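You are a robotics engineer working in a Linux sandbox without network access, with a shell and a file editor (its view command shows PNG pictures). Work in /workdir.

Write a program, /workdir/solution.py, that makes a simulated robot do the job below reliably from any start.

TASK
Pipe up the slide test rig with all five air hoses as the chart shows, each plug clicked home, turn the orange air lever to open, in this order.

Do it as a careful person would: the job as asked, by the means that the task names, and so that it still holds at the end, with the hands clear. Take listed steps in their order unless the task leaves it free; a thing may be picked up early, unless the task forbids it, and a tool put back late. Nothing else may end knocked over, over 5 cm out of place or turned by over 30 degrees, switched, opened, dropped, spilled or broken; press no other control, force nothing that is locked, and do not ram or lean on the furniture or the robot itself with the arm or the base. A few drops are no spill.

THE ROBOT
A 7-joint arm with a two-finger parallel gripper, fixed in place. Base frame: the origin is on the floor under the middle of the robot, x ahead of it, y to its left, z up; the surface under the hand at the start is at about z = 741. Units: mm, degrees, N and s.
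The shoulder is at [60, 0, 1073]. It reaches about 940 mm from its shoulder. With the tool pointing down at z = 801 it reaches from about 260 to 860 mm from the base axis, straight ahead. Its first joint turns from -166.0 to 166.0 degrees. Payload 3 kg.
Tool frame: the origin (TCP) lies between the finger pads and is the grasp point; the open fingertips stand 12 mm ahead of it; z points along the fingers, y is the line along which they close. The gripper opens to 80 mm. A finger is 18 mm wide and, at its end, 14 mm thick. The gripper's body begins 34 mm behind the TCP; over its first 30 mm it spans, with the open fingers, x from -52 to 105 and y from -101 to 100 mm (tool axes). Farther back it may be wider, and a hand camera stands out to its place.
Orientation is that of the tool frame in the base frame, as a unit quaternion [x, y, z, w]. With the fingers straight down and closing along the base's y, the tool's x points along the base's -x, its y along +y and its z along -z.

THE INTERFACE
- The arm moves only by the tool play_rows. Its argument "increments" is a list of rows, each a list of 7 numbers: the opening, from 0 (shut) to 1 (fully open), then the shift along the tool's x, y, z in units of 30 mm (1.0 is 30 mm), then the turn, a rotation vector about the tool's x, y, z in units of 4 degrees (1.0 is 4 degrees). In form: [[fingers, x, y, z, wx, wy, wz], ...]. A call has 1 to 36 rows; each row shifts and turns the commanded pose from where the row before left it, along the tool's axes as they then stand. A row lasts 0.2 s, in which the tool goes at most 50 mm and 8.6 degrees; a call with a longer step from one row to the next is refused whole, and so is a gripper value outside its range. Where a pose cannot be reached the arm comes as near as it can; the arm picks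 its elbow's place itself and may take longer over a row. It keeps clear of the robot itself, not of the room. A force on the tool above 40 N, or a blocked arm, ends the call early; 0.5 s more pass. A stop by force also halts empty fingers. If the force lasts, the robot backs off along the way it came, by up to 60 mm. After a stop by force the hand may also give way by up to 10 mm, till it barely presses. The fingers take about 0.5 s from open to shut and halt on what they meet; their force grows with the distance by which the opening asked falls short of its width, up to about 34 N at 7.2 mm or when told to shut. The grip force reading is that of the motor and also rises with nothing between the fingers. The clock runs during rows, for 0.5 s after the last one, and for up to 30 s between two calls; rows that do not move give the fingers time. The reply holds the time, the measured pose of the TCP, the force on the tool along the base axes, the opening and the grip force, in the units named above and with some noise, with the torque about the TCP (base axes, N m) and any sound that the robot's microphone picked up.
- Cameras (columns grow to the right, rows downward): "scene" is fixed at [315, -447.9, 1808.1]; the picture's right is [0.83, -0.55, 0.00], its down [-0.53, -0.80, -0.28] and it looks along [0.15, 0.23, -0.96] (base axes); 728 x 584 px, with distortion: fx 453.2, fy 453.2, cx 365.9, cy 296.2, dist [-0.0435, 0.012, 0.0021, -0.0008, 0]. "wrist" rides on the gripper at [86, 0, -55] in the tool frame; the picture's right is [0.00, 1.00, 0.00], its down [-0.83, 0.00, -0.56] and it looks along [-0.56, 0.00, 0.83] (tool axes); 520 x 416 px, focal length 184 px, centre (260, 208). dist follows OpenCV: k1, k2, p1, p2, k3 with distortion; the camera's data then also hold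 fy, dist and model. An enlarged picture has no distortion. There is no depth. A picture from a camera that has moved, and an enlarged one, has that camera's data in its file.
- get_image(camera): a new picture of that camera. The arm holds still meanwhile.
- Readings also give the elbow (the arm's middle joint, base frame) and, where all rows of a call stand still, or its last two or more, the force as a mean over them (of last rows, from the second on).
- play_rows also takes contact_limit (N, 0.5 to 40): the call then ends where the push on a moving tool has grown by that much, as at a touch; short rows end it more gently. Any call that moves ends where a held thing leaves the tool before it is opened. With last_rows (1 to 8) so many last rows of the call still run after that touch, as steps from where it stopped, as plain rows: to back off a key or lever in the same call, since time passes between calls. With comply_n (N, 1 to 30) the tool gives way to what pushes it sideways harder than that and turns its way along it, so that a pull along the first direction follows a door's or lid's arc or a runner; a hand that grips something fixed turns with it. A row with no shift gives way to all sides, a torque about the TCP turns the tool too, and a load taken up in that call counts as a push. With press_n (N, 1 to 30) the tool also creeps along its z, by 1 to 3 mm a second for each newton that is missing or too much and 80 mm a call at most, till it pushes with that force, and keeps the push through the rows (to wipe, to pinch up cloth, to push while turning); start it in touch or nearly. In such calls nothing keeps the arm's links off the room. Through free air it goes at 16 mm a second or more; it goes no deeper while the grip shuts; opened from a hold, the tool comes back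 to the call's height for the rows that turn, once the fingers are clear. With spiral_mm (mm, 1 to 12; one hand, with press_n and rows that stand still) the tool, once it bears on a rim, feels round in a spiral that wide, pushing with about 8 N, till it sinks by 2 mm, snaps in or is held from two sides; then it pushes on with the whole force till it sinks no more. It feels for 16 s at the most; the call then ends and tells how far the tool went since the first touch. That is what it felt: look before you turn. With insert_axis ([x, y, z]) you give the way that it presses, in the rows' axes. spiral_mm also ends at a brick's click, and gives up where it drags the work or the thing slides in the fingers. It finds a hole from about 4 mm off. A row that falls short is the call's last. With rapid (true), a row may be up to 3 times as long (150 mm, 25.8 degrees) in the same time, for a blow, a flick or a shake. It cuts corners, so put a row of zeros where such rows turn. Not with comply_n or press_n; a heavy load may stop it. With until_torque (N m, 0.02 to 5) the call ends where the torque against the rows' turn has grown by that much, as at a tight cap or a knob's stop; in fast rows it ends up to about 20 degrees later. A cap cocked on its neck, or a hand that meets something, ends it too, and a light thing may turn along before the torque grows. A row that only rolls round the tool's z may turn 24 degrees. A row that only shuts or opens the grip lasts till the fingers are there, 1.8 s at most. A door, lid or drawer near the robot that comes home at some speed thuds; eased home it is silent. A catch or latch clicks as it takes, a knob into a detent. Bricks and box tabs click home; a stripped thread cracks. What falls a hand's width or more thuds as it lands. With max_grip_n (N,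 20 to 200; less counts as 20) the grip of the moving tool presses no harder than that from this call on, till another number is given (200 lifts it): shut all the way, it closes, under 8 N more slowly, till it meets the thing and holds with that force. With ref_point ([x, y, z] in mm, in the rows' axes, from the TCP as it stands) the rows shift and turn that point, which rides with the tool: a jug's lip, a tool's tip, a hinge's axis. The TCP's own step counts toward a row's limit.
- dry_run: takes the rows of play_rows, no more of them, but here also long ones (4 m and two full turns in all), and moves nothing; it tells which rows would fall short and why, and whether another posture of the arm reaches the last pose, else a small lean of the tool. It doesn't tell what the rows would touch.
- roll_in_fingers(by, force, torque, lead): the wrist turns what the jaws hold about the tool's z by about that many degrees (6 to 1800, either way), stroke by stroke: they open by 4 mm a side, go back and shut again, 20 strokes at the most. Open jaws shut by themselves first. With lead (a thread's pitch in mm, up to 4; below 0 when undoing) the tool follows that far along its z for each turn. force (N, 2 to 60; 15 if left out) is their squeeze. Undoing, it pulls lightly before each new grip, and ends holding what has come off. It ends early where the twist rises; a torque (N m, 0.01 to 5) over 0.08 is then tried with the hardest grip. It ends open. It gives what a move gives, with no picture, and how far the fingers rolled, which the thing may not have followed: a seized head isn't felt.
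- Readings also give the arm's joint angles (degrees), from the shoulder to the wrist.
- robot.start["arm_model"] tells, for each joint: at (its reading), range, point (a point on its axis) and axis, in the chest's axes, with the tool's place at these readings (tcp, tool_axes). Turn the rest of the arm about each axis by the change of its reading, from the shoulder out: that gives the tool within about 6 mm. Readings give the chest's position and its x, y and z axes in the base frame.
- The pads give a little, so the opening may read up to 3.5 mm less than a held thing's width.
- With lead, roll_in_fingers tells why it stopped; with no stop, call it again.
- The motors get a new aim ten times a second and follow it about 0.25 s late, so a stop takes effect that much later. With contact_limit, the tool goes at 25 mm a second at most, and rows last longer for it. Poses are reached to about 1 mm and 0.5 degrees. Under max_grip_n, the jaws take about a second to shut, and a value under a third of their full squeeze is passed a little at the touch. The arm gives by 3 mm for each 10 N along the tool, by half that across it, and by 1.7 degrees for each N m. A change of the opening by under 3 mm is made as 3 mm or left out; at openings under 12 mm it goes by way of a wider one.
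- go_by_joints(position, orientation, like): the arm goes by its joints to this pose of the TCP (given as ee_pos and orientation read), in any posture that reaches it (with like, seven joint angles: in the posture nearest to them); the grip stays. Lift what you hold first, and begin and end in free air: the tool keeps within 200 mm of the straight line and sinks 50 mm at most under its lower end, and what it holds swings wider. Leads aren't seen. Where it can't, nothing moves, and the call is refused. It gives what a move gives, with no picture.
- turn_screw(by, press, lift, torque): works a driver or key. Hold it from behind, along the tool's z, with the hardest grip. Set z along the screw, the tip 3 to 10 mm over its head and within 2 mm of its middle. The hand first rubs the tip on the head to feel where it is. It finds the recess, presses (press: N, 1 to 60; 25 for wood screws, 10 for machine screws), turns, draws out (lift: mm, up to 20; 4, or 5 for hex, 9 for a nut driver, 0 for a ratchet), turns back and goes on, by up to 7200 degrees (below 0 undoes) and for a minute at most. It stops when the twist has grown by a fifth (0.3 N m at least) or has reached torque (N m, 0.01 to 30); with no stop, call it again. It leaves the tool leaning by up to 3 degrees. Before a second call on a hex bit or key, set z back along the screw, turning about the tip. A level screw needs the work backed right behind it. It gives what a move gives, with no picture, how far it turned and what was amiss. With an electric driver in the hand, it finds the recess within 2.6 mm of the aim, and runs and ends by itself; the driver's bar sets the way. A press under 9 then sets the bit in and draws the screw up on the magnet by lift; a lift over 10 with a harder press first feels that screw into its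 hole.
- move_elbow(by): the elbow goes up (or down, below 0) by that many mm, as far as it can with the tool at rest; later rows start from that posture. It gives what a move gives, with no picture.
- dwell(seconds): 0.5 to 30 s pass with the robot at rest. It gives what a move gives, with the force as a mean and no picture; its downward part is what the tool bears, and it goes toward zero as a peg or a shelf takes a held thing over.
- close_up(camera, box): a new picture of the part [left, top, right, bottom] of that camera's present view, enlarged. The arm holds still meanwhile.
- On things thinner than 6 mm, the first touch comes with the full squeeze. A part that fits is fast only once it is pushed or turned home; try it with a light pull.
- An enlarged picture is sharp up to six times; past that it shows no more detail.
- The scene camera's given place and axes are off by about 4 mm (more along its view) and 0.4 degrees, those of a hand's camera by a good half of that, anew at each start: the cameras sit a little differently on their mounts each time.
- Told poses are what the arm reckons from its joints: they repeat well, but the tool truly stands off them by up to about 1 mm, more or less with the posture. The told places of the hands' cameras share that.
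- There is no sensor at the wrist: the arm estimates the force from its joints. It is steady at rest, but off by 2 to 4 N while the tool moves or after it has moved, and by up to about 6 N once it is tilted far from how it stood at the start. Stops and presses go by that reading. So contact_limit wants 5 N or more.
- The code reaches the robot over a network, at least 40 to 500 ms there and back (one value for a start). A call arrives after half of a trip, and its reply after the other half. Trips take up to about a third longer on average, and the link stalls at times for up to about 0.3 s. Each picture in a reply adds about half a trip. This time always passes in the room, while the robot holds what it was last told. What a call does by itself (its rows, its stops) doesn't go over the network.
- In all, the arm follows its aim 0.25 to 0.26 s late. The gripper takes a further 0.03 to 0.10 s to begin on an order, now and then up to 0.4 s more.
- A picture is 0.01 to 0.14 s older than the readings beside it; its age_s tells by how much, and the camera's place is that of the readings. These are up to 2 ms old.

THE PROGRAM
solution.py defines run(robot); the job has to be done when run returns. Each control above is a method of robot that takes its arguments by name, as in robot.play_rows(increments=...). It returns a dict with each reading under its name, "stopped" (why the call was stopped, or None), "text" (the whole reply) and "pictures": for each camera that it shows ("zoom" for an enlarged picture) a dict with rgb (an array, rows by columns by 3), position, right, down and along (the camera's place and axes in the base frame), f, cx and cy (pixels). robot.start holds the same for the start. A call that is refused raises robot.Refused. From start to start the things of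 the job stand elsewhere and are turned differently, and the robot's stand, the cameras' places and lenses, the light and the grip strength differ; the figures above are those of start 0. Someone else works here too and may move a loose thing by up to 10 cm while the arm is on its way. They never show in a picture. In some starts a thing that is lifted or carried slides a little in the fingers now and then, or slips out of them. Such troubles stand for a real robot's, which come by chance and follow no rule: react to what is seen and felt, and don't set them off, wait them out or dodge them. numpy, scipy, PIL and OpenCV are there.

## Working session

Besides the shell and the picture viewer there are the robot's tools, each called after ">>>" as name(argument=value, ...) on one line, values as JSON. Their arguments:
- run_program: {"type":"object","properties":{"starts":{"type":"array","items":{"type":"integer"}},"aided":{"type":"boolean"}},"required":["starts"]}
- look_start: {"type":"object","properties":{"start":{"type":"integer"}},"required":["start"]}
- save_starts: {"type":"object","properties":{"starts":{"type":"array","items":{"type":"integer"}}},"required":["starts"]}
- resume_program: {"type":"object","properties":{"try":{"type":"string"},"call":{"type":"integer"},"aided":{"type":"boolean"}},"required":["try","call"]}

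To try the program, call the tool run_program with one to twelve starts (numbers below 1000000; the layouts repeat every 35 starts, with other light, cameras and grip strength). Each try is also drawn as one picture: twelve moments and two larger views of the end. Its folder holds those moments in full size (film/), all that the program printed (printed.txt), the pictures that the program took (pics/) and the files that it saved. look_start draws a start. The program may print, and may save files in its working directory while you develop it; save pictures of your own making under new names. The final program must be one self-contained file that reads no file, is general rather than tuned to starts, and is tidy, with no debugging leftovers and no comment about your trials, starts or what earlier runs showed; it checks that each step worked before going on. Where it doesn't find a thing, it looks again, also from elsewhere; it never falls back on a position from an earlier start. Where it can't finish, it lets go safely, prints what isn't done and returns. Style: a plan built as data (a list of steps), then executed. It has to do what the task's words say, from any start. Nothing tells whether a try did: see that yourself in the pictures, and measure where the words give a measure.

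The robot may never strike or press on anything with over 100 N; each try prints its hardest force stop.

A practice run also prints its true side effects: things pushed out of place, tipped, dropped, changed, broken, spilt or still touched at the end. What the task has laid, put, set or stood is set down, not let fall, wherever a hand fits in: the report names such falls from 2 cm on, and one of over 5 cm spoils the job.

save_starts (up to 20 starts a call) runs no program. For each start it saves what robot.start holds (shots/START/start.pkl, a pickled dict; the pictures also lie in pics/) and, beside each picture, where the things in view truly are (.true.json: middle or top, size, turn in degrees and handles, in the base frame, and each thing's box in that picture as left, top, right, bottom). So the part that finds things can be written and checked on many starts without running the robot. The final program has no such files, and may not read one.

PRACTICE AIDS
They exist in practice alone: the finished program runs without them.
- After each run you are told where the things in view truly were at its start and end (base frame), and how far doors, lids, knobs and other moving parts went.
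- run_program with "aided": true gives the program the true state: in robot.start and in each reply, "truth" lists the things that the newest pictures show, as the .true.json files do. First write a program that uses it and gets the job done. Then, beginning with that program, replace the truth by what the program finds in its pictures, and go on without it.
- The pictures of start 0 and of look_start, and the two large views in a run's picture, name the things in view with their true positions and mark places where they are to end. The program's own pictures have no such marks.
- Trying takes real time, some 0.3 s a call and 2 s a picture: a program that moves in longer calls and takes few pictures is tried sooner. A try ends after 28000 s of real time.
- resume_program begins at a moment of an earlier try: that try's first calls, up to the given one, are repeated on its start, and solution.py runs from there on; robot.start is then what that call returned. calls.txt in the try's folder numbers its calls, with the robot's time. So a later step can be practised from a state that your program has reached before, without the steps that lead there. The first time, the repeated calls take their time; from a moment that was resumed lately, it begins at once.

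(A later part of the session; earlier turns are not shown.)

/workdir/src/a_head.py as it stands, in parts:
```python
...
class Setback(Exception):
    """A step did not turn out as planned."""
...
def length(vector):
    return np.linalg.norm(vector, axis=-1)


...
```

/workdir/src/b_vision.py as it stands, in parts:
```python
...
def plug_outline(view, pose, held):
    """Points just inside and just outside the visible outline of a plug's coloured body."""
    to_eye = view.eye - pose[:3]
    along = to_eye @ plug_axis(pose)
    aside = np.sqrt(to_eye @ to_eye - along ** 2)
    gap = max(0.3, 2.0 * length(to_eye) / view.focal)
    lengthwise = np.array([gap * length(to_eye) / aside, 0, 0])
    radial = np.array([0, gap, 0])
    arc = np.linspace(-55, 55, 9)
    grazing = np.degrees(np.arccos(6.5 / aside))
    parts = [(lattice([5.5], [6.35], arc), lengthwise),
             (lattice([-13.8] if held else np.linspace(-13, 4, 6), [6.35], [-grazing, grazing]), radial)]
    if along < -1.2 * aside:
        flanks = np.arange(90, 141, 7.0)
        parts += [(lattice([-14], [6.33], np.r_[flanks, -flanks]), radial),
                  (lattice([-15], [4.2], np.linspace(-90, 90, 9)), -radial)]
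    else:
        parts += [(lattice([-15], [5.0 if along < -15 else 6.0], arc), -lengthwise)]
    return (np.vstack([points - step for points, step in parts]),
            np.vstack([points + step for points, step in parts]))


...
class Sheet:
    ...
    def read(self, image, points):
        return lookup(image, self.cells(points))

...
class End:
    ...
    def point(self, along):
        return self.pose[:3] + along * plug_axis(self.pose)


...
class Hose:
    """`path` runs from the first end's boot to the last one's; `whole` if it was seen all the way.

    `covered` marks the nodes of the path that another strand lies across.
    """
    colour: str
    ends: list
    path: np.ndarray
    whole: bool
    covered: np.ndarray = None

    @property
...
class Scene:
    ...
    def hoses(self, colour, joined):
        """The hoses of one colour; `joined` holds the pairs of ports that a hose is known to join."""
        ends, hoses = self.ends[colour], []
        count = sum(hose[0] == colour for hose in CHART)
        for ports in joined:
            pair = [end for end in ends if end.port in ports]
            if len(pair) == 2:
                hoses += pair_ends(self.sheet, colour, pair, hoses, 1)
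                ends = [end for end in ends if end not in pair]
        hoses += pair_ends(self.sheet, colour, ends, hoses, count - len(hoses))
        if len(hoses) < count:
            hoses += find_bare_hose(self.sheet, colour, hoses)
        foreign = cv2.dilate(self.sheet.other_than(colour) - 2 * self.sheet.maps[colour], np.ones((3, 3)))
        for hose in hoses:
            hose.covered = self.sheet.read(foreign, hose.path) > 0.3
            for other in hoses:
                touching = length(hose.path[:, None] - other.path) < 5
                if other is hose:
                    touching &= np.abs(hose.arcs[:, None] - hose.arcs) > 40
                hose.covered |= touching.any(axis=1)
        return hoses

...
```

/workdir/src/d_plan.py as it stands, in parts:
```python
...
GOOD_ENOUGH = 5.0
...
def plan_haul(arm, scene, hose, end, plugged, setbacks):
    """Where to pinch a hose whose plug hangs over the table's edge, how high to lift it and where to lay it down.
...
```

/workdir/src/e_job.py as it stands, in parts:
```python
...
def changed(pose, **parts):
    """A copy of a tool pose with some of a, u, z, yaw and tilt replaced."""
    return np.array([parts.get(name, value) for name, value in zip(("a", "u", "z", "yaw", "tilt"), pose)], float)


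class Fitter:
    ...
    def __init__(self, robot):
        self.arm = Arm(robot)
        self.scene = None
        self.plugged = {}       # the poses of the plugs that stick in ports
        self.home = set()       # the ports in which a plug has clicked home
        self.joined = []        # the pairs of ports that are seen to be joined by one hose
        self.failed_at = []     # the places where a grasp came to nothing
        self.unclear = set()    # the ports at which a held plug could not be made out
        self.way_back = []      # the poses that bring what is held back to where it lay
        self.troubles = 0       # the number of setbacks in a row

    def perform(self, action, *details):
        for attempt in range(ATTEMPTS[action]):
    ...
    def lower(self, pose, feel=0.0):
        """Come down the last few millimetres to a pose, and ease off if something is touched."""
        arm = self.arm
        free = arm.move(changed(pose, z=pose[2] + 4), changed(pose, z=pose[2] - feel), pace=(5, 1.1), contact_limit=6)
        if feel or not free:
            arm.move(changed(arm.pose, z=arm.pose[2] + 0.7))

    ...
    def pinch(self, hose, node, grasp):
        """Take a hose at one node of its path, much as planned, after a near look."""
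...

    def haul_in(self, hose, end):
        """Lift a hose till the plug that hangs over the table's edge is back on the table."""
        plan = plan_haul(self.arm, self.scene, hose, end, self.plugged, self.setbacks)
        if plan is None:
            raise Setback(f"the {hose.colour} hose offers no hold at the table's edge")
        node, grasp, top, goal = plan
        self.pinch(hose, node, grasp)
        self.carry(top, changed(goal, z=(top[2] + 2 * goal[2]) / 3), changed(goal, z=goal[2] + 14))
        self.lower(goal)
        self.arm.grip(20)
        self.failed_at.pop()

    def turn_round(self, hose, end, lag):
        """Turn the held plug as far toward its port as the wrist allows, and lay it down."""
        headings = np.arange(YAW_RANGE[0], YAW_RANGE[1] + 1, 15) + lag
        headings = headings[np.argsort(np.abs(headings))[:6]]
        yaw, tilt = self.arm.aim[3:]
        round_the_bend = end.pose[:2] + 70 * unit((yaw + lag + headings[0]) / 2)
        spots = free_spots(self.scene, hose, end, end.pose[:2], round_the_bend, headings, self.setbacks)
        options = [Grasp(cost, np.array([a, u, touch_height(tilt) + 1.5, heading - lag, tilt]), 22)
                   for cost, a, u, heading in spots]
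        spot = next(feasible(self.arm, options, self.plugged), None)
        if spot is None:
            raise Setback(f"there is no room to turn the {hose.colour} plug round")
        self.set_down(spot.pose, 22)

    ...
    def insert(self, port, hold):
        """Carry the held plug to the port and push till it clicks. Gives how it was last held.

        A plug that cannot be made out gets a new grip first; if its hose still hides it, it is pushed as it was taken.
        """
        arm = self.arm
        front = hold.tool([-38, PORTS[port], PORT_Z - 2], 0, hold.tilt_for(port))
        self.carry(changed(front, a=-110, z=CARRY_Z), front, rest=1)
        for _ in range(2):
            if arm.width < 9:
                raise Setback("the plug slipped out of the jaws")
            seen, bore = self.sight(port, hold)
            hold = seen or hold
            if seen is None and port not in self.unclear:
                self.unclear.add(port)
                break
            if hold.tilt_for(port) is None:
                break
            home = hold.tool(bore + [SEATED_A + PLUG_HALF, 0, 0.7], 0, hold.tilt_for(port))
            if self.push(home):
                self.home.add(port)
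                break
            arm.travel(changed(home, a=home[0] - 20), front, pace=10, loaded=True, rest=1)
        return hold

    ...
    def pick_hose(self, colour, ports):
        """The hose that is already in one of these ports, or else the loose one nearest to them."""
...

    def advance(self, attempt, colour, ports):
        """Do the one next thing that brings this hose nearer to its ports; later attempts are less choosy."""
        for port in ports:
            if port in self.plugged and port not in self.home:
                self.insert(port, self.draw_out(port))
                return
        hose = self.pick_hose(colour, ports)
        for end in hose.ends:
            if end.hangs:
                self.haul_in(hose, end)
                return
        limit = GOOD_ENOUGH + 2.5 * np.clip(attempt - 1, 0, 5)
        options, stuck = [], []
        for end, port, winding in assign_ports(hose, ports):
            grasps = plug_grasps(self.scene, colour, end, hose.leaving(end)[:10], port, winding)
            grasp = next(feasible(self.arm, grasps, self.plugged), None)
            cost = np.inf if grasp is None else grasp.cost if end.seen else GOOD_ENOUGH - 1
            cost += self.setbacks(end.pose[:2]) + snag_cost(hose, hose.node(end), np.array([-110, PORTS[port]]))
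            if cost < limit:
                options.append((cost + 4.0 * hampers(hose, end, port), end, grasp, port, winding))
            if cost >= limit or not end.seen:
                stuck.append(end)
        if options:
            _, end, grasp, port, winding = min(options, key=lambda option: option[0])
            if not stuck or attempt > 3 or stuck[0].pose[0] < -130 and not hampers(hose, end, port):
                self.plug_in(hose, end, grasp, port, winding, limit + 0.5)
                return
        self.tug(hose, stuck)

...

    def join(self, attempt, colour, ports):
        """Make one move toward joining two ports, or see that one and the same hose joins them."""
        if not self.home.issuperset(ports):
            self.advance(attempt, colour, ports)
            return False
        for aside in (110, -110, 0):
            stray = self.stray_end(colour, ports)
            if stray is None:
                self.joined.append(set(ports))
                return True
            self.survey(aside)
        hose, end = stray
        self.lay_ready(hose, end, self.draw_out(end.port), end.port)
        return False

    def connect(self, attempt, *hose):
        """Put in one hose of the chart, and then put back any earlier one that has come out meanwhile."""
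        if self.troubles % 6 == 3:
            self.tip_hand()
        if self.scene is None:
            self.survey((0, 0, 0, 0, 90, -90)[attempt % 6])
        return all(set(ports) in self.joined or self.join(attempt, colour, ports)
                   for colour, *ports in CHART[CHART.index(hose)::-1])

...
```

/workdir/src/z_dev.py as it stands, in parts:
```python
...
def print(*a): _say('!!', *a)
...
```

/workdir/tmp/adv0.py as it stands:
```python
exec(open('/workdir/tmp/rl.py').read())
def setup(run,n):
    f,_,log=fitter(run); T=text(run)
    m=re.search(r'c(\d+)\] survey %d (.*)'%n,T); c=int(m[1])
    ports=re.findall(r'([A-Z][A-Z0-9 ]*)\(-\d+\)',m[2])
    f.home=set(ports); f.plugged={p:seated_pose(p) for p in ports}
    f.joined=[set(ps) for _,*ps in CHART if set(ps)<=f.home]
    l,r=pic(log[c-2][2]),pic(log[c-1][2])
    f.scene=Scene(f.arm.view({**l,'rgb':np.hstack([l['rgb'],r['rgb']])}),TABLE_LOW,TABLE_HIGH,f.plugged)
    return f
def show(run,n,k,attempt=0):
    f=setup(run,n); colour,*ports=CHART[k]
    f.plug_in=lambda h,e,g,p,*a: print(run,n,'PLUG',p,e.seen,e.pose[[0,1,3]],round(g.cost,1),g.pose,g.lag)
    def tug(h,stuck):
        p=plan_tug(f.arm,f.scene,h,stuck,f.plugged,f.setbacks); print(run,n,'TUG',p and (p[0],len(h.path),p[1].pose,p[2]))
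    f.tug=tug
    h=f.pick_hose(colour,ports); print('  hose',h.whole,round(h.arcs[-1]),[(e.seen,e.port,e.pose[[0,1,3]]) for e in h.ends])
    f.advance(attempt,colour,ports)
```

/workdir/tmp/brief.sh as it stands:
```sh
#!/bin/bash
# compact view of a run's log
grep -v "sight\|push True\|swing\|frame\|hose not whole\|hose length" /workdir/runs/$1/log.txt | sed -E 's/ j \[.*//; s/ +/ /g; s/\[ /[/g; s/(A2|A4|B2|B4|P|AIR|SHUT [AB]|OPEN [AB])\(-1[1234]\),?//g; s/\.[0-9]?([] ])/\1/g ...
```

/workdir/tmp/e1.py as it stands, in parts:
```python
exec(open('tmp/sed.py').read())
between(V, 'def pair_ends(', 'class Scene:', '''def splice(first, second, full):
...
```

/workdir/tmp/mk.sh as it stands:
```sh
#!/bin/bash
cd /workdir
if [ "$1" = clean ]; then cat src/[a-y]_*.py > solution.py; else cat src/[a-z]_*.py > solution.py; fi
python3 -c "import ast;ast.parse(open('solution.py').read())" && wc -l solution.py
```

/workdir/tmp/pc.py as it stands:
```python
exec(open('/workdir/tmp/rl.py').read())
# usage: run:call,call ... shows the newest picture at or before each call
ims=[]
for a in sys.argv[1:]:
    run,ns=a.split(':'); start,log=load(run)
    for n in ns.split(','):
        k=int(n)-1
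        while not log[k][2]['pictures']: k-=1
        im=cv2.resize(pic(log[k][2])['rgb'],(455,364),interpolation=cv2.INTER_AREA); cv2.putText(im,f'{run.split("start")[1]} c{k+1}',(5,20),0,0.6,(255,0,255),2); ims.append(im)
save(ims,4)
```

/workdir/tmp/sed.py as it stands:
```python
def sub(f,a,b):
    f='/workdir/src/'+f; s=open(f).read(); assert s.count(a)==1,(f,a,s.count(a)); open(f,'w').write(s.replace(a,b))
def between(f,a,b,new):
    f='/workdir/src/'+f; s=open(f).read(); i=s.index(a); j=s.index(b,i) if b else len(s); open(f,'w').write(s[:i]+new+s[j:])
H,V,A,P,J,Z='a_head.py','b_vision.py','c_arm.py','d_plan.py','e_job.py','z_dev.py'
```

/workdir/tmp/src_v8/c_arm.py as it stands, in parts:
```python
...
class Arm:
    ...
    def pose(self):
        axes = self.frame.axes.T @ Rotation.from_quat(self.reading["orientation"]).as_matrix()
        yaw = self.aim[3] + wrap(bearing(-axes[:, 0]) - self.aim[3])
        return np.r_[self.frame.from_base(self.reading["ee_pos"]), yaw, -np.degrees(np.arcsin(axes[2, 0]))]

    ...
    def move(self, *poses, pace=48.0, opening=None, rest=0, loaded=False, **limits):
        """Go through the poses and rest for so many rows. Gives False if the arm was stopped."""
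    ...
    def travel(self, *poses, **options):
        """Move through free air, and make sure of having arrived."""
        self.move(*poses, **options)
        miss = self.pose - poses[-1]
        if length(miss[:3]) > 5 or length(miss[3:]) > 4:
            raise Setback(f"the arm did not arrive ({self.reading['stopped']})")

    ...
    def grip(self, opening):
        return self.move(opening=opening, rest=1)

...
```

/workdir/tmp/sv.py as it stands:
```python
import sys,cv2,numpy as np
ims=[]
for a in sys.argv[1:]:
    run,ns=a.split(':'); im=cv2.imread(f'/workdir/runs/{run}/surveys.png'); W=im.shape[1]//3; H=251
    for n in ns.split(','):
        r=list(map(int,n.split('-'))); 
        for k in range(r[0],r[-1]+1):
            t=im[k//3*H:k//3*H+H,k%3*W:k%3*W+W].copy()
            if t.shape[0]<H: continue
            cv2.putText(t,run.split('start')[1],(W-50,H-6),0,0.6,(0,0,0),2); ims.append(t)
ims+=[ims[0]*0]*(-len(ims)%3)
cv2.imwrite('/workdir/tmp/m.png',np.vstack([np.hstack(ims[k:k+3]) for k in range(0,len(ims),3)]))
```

```bash
cd /workdir && python3 - <<'E'
exec(open('tmp/sed.py').read())
sub(V,'''aside = np.sqrt(to_eye @ to_eye - along ** 2)''','''aside = np.sqrt(max(to_eye @ to_eye - along ** 2, 7.0 ** 2))''')
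between(J,'''    def haul_in(''','''    def turn_round(''','''    def haul_in(self, hose, end):
        """Lift a hose till the plug that hangs over the table's edge is back on the table."""
        arm = self.arm
        plan = plan_haul(arm, self.scene, hose, end, self.plugged, self.setbacks)
        if plan is None:
            raise Setback(f"the {hose.colour} hose offers no hold at the table's edge")
        node, grasp, top, goal = plan
        self.pinch(hose, node, grasp)
        self.way_back = [changed(arm.pose, z=arm.pose[2] + 14)]
        if not arm.move(top, pace=30):
            raise Setback(f"the {hose.colour} plug is caught at the table's edge")
        arm.travel(changed(goal, z=(top[2] + 2 * goal[2]) / 3), changed(goal, z=goal[2] + 14), pace=30)
        self.lower(goal)
        arm.grip(20)
        self.failed_at.pop()

''')
E
tmp/mk.sh; tmp/brief.sh 040_start65 130 | grep -v "play_rows.*changed by\|strand\|took\|set down" | sed -E 's/survey ([0-9]+)/S\1/; s/array//g; s/connect //' | head -34; python3 tmp/sv.py 040_start65:0-13
```

```text
1786 solution.py
[23s c17] S0 b:(-58 250 -91),(-115 -170 112),(-74 -153 112),(-103 252 -92) y:(-183 163 -107),(-142 149 -108),(-89 4 109),(-4
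[23s c17] TUG yellow [([-48.8, 19.4, 110])]
[55s c38] S1 b:(-57 250 -91),(-114 -169 113),(-74 -152 111),(-103 252 -91) y:(-142 150 -107),(-182 163 -107),(-131 -89 23),(
[55s c38] TUG yellow [([-131.4, -89.1, 23])]
[84s c58] S2 b:(-57 250 -90),(-114 -169 113),(-74 -153 111),(-103 252 -90) y:(-173 -91 -4),(-183 163 -106),(-142 150 -109),(
[84s c58] PLUG yellow B4 [-87 5 104] cost 3 [-86 1 757 -45 12 ] lag 180 wind 105
[113s c76] S3 b:(-57 251 -90),(-114 -169 113),(-74 -152 112),(-103 252 -91) y:(-112 66 72),(-182 163 -107),(-142 150 -107),(
[113s c76] PLUG yellow B4 [-112 65 71] cost 0 [-114 59 757 71 12 ] lag 0 wind 72
[142s c94] S4 b:(-57 250 -92),(-114 -169 112),(-74 -153 112),(-103 252 -90) y:(-142 -75 -12),(-141 149 -109),(-182 163 -107)
[142s c94] PLUG yellow OPEN B [-141 -74 -11] cost 1 [-147 -73 757 3 12 ] lag 0 wind -12
[157s c101] play_rows None ['heard: pop'] F [0.4, -0.6, 0]
[157s c102] LAY READY
[171s c113] still home? B4 1 False
[171s c113] S5 b:(-115 -170 112),(-57 250 -90),(-76 -153 111),(-103 252 -91) y:(-142 149 -107),(-182 163 -107),(-100 -296 -7
[171s c113] PLUG yellow OPEN B [-100 -295 -7 ] cost 2 [-101 -295 757 23 12 ] lag 0 wind -7
[198s c131] S6 b:(-57 250 -90),(-115 -170 113),(-75 -153 112),(-102 252 -91) y:(-182 163 -108),(-142 149 -108) r:(-266 -157 
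[198s c131] TUG yellow [([-9 , -117.3, 86 ])]
[206s c135] !! yellow B4 OPEN B: the yellow hose is no longer where it was
[209s c138] S7 b:(-58 250 -91),(-115 -170 112),(-76 -153 110),(-103 252 -90) y:(-142 150 -107),(-183 163 -108),(-8 -141 81) 
[209s c138] TUG yellow [([-8.2, -140.9, 80])]
[218s c142] !! yellow B4 OPEN B: the yellow hose is no longer where it was
[220s c145] S8 b:(-57 250 -90),(-115 -170 113),(-76 -153 112),(-103 252 -91) y:(-182 163 -108),(-142 149 -107) r:(-266 -157 
[220s c145] TUG yellow [([-11.5, -115.3, 92 ])]
[228s c149] !! yellow B4 OPEN B: the yellow hose is no longer where it was
[228s c149] TIP HAND
[242s c155] S9 b:(-57 250 -91),(-115 -170 112),(-76 -153 112),(-103 252 -92) y:(-142 149 -108),(-182 163 -108) r:(-310 -162 
[242s c155] PLUG yellow B4 [-106 -198 135] cost 13 [-99 -205 755 135 0 ] lag 0 wind 136
[250s c157] !! yellow B4 OPEN B: the yellow plug is not where it was expected
[255s c160] S10 b:(-57 250 -90),(-115 -170 112),(-75 -153 112),(-103 252 -90) y:(-142 150 -109),(-182 163 -106) r:(-266 -156
[255s c160] PLUG yellow B4 [-107 -203 138 ] cost 13 [-100 -210 755 -42 0 ] lag 180 wind 138
[261s c162] !! yellow B4 OPEN B: the yellow plug is not where it was expected
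[263s c165] S11 b:(-116 -170 112),(-58 250 -92),(-76 -154 112),(-103 252 -90) y:(-183 163 -108),(-142 149 -108) r:(-266 -157
[263s c165] TUG yellow [([-11.2, -115.5, 90 ])]
[292s c184] S12 b:(-57 250 -91),(-115 -170 111),(-76 -153 111),(-103 252 -90) y:(-50 -230 49),(-182 163 -107),(-142 149 -108
```

View /workdir/tmp/m.png

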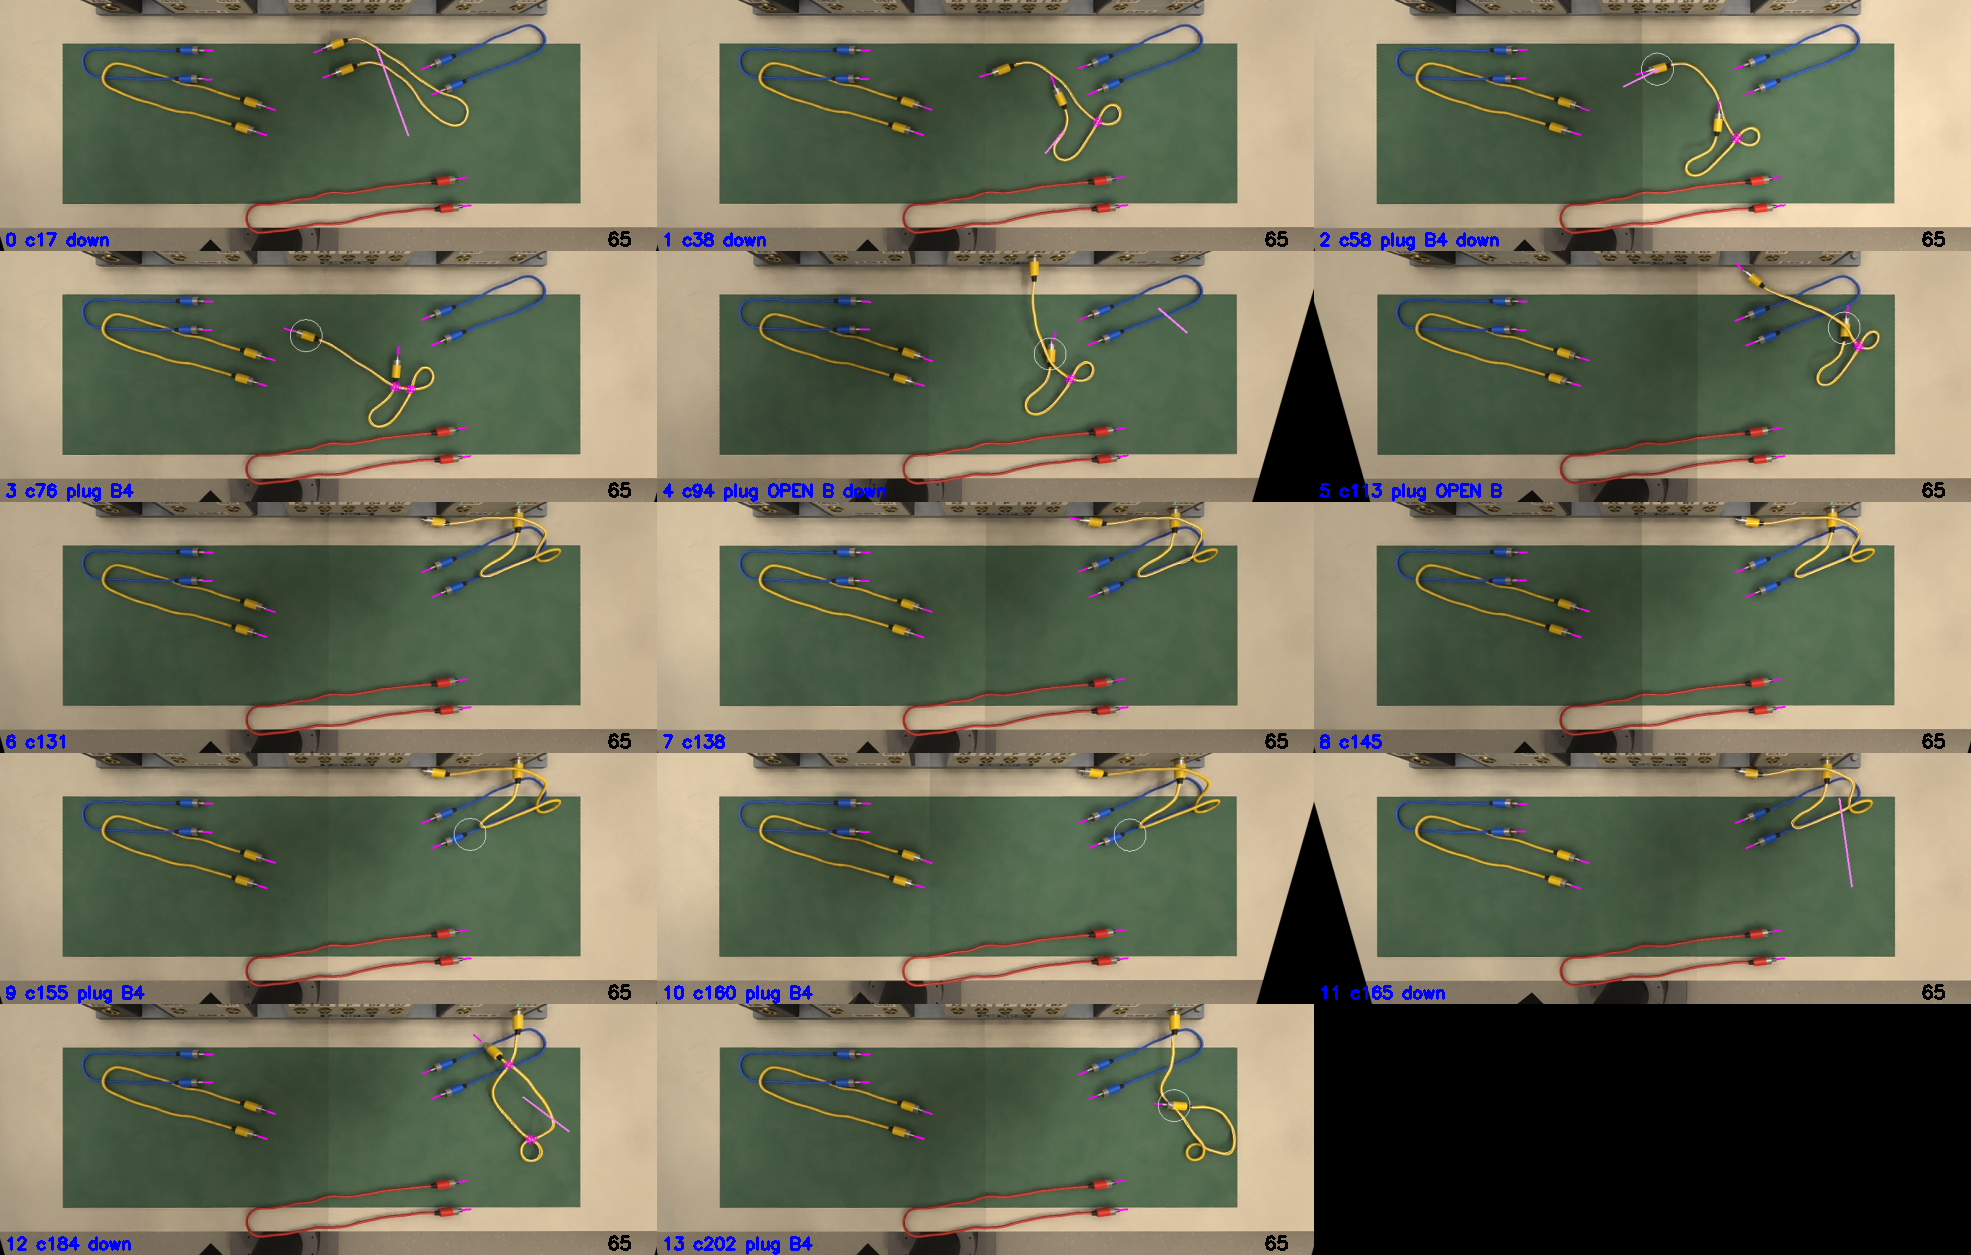

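```bash
cd /workdir && python3 - <<'E'
exec(open('tmp/sed.py').read())
sub(V,'''            for other in hoses:
                touching = length(hose.path[:, None] - other.path) < 5
''','''            spots = hose.path.copy()
            spots[[0, -1]] = [end.point(-7)[:2] for end in hose.ends]
            for other in hoses:
                touching = length(spots[:, None] - other.path) < 5.5
''')
sub(V,'''`covered` marks the nodes of the path that another strand lies across.''','''`covered` marks the nodes of the path that another strand lies across; its ends stand for the plugs.''')
E
tmp/mk.sh; python3 - <<'E'
exec(open('/workdir/tmp/adv0.py').read())
np.set_printoptions(precision=0,suppress=True)
for a in [('040_start65',4,0,4),('040_start65',4,0,1),('040_start94',19,4,1),('040_start94',21,4,3),('040_start94',10,2,4)]:
    try: show(*a)
    except (Setback,IndexError) as e: print(a,repr(e))
E
```

```text
1788 solution.py
  hose True 460 [(True, None, array([-141.,  -74.,  -11.])), (True, 'B4', array([-13., -35.,   0.]))]
040_start65 4 PLUG OPEN B True [-141.  -74.  -11.] 1.2 [-147.  -73.  757.    4.   12.] 0
  hose True 460 [(True, None, array([-141.,  -74.,  -11.])), (True, 'B4', array([-13., -35.,   0.]))]
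040_start65 4 PLUG OPEN B True [-141.  -74.  -11.] 1.2 [-147.  -73.  757.    4.   12.] 0
  hose True 636 [(True, 'P', array([-13.,   0.,   0.])), (True, None, array([-186., -162.,  -97.]))]
040_start94 19 TUG (156, 160, array([-184., -123.,  754.,  -90.,    0.]), array([-294., -123.,  760.,   -0.,    0.]))
  hose True 636 [(True, 'P', array([-13.,   0.,   0.])), (True, None, array([-220.,  -62.,  -51.]))]
040_start94 21 TUG (138, 160, array([-251.,   14.,  754.,  -69.,    0.]), array([-270.,  122.,  760.,  -79.,    0.]))
  hose True 312 [(True, None, array([-180., -243.,  -62.])), (True, 'B2', array([-13., -70.,   0.]))]
040_start94 10 TUG (42, 79, array([-159.,  -95.,  754.,    1.,    0.]), array([-84.,  35., 760., -14.,   0.]))
```

```bash
cd /workdir && python3 - <<'E'
exec(open('/workdir/tmp/adv0.py').read())
np.set_printoptions(precision=0,suppress=True,linewidth=200)
f=setup('040_start65',4); h=f.pick_hose('yellow',['B4','OPEN B']); e=h.ends[0]
for k in (-15,-7,0,8,15): 
    d=length(h.path-e.point(k)[:2]); d[h.arcs<40]=99; print(k,d.min().round(1))
E
python3 tmp/pc.py 040_start65:96,102,115
```

```text
-15 0.8
-7 5.5
0 8.4
8 11.3
15 14.1
```

View /workdir/tmp/m.png

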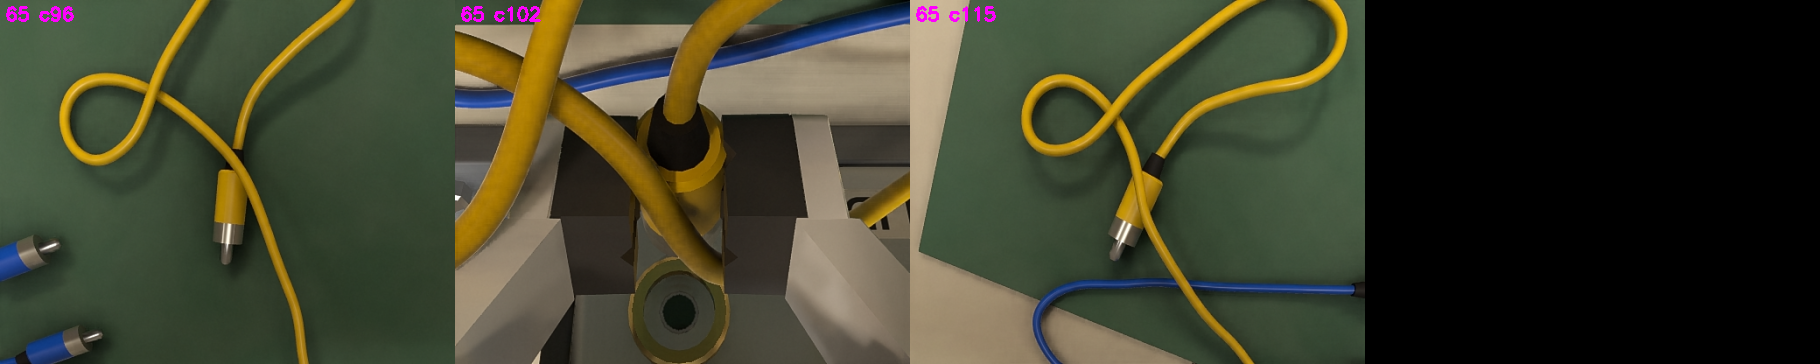

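```bash
cd /workdir && python3 - <<'E'
exec(open('tmp/sed.py').read())
sub(V,'''            spots = hose.path.copy()
            spots[[0, -1]] = [end.point(-7)[:2] for end in hose.ends]
            for other in hoses:
                touching = length(spots[:, None] - other.path) < 5.5
''','''            spots = np.repeat(hose.path[:, None], 3, axis=1)
            spots[[0, -1]] = [[end.point(along)[:2] for along in (-20, -12, -4)] for end in hose.ends]
            for other in hoses:
                touching = length(spots[:, None] - other.path[:, None]).min(axis=2) < 5
''')
E
tmp/mk.sh; python3 - <<'E'
exec(open('/workdir/tmp/adv0.py').read())
np.set_printoptions(precision=0,suppress=True)
for a in [('040_start65',4,0,4),('040_start65',5,0,5)]:
    try: show(*a)
    except (Setback,IndexError) as e: print(a,repr(e))
E
```

```text
1788 solution.py
  hose True 460 [(True, None, array([-141.,  -74.,  -11.])), (True, 'B4', array([-13., -35.,   0.]))]
040_start65 4 PLUG OPEN B True [-141.  -74.  -11.] 1.2 [-147.  -73.  757.    4.   12.] 0
('040_start65', 5, 0, 5) IndexError('list index out of range')
```

```bash
cd /workdir && python3 - <<'E'
exec(open('tmp/sed.py').read())
sub(J,'''        self.troubles = 0       # the number of setbacks in a row
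''','''        self.troubles = 0       # the number of setbacks in a row
        self.moves = 0          # the number of moves begun since a plug last clicked home
''')
sub(J,'''                self.home.add(port)
''','''                self.home.add(port)
                self.moves = 0
''')
sub(J,'''    def advance(self, attempt, colour, ports):
        """Do the one next thing that brings this hose nearer to its ports; later attempts are less choosy."""
''','''    def advance(self, colour, ports):
        """Do the one next thing that brings this hose nearer to its ports, less choosy with each vain move."""
        limit = GOOD_ENOUGH + 2.5 * min(self.moves, 5)
        self.moves += 1
''')
sub(J,'''        limit = GOOD_ENOUGH + 2.5 * np.clip(attempt - 1, 0, 5)
''','')
sub(J,'''if not stuck or attempt > 3 or''','''if not stuck or self.moves > 4 or''')
sub(J,'''def join(self, attempt, colour, ports)''','''def join(self, colour, ports)''')
sub(J,'''self.advance(attempt, colour, ports)''','''self.advance(colour, ports)''')
sub(J,'''self.join(attempt, colour, ports)''','''self.join(colour, ports)''')
E
sed -i 's/f.advance(attempt,colour,ports)/f.moves=attempt; f.advance(colour,ports)/' tmp/adv0.py
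tmp/mk.sh; python3 - <<'E'
exec(open('/workdir/tmp/adv0.py').read())
np.set_printoptions(precision=0,suppress=True)
for a in [('040_start65',4,0,0)]:
    try: show(*a)
    except (Setback,IndexError) as e: print(a,repr(e))
E
```

```text
1791 solution.py
  hose True 460 [(True, None, array([-141.,  -74.,  -11.])), (True, 'B4', array([-13., -35.,   0.]))]
040_start65 4 TUG (9, 116, array([-197.,  -57.,  754.,  -46.,    0.]), array([-184.,   17.,  760.,  -95.,    0.]))
```

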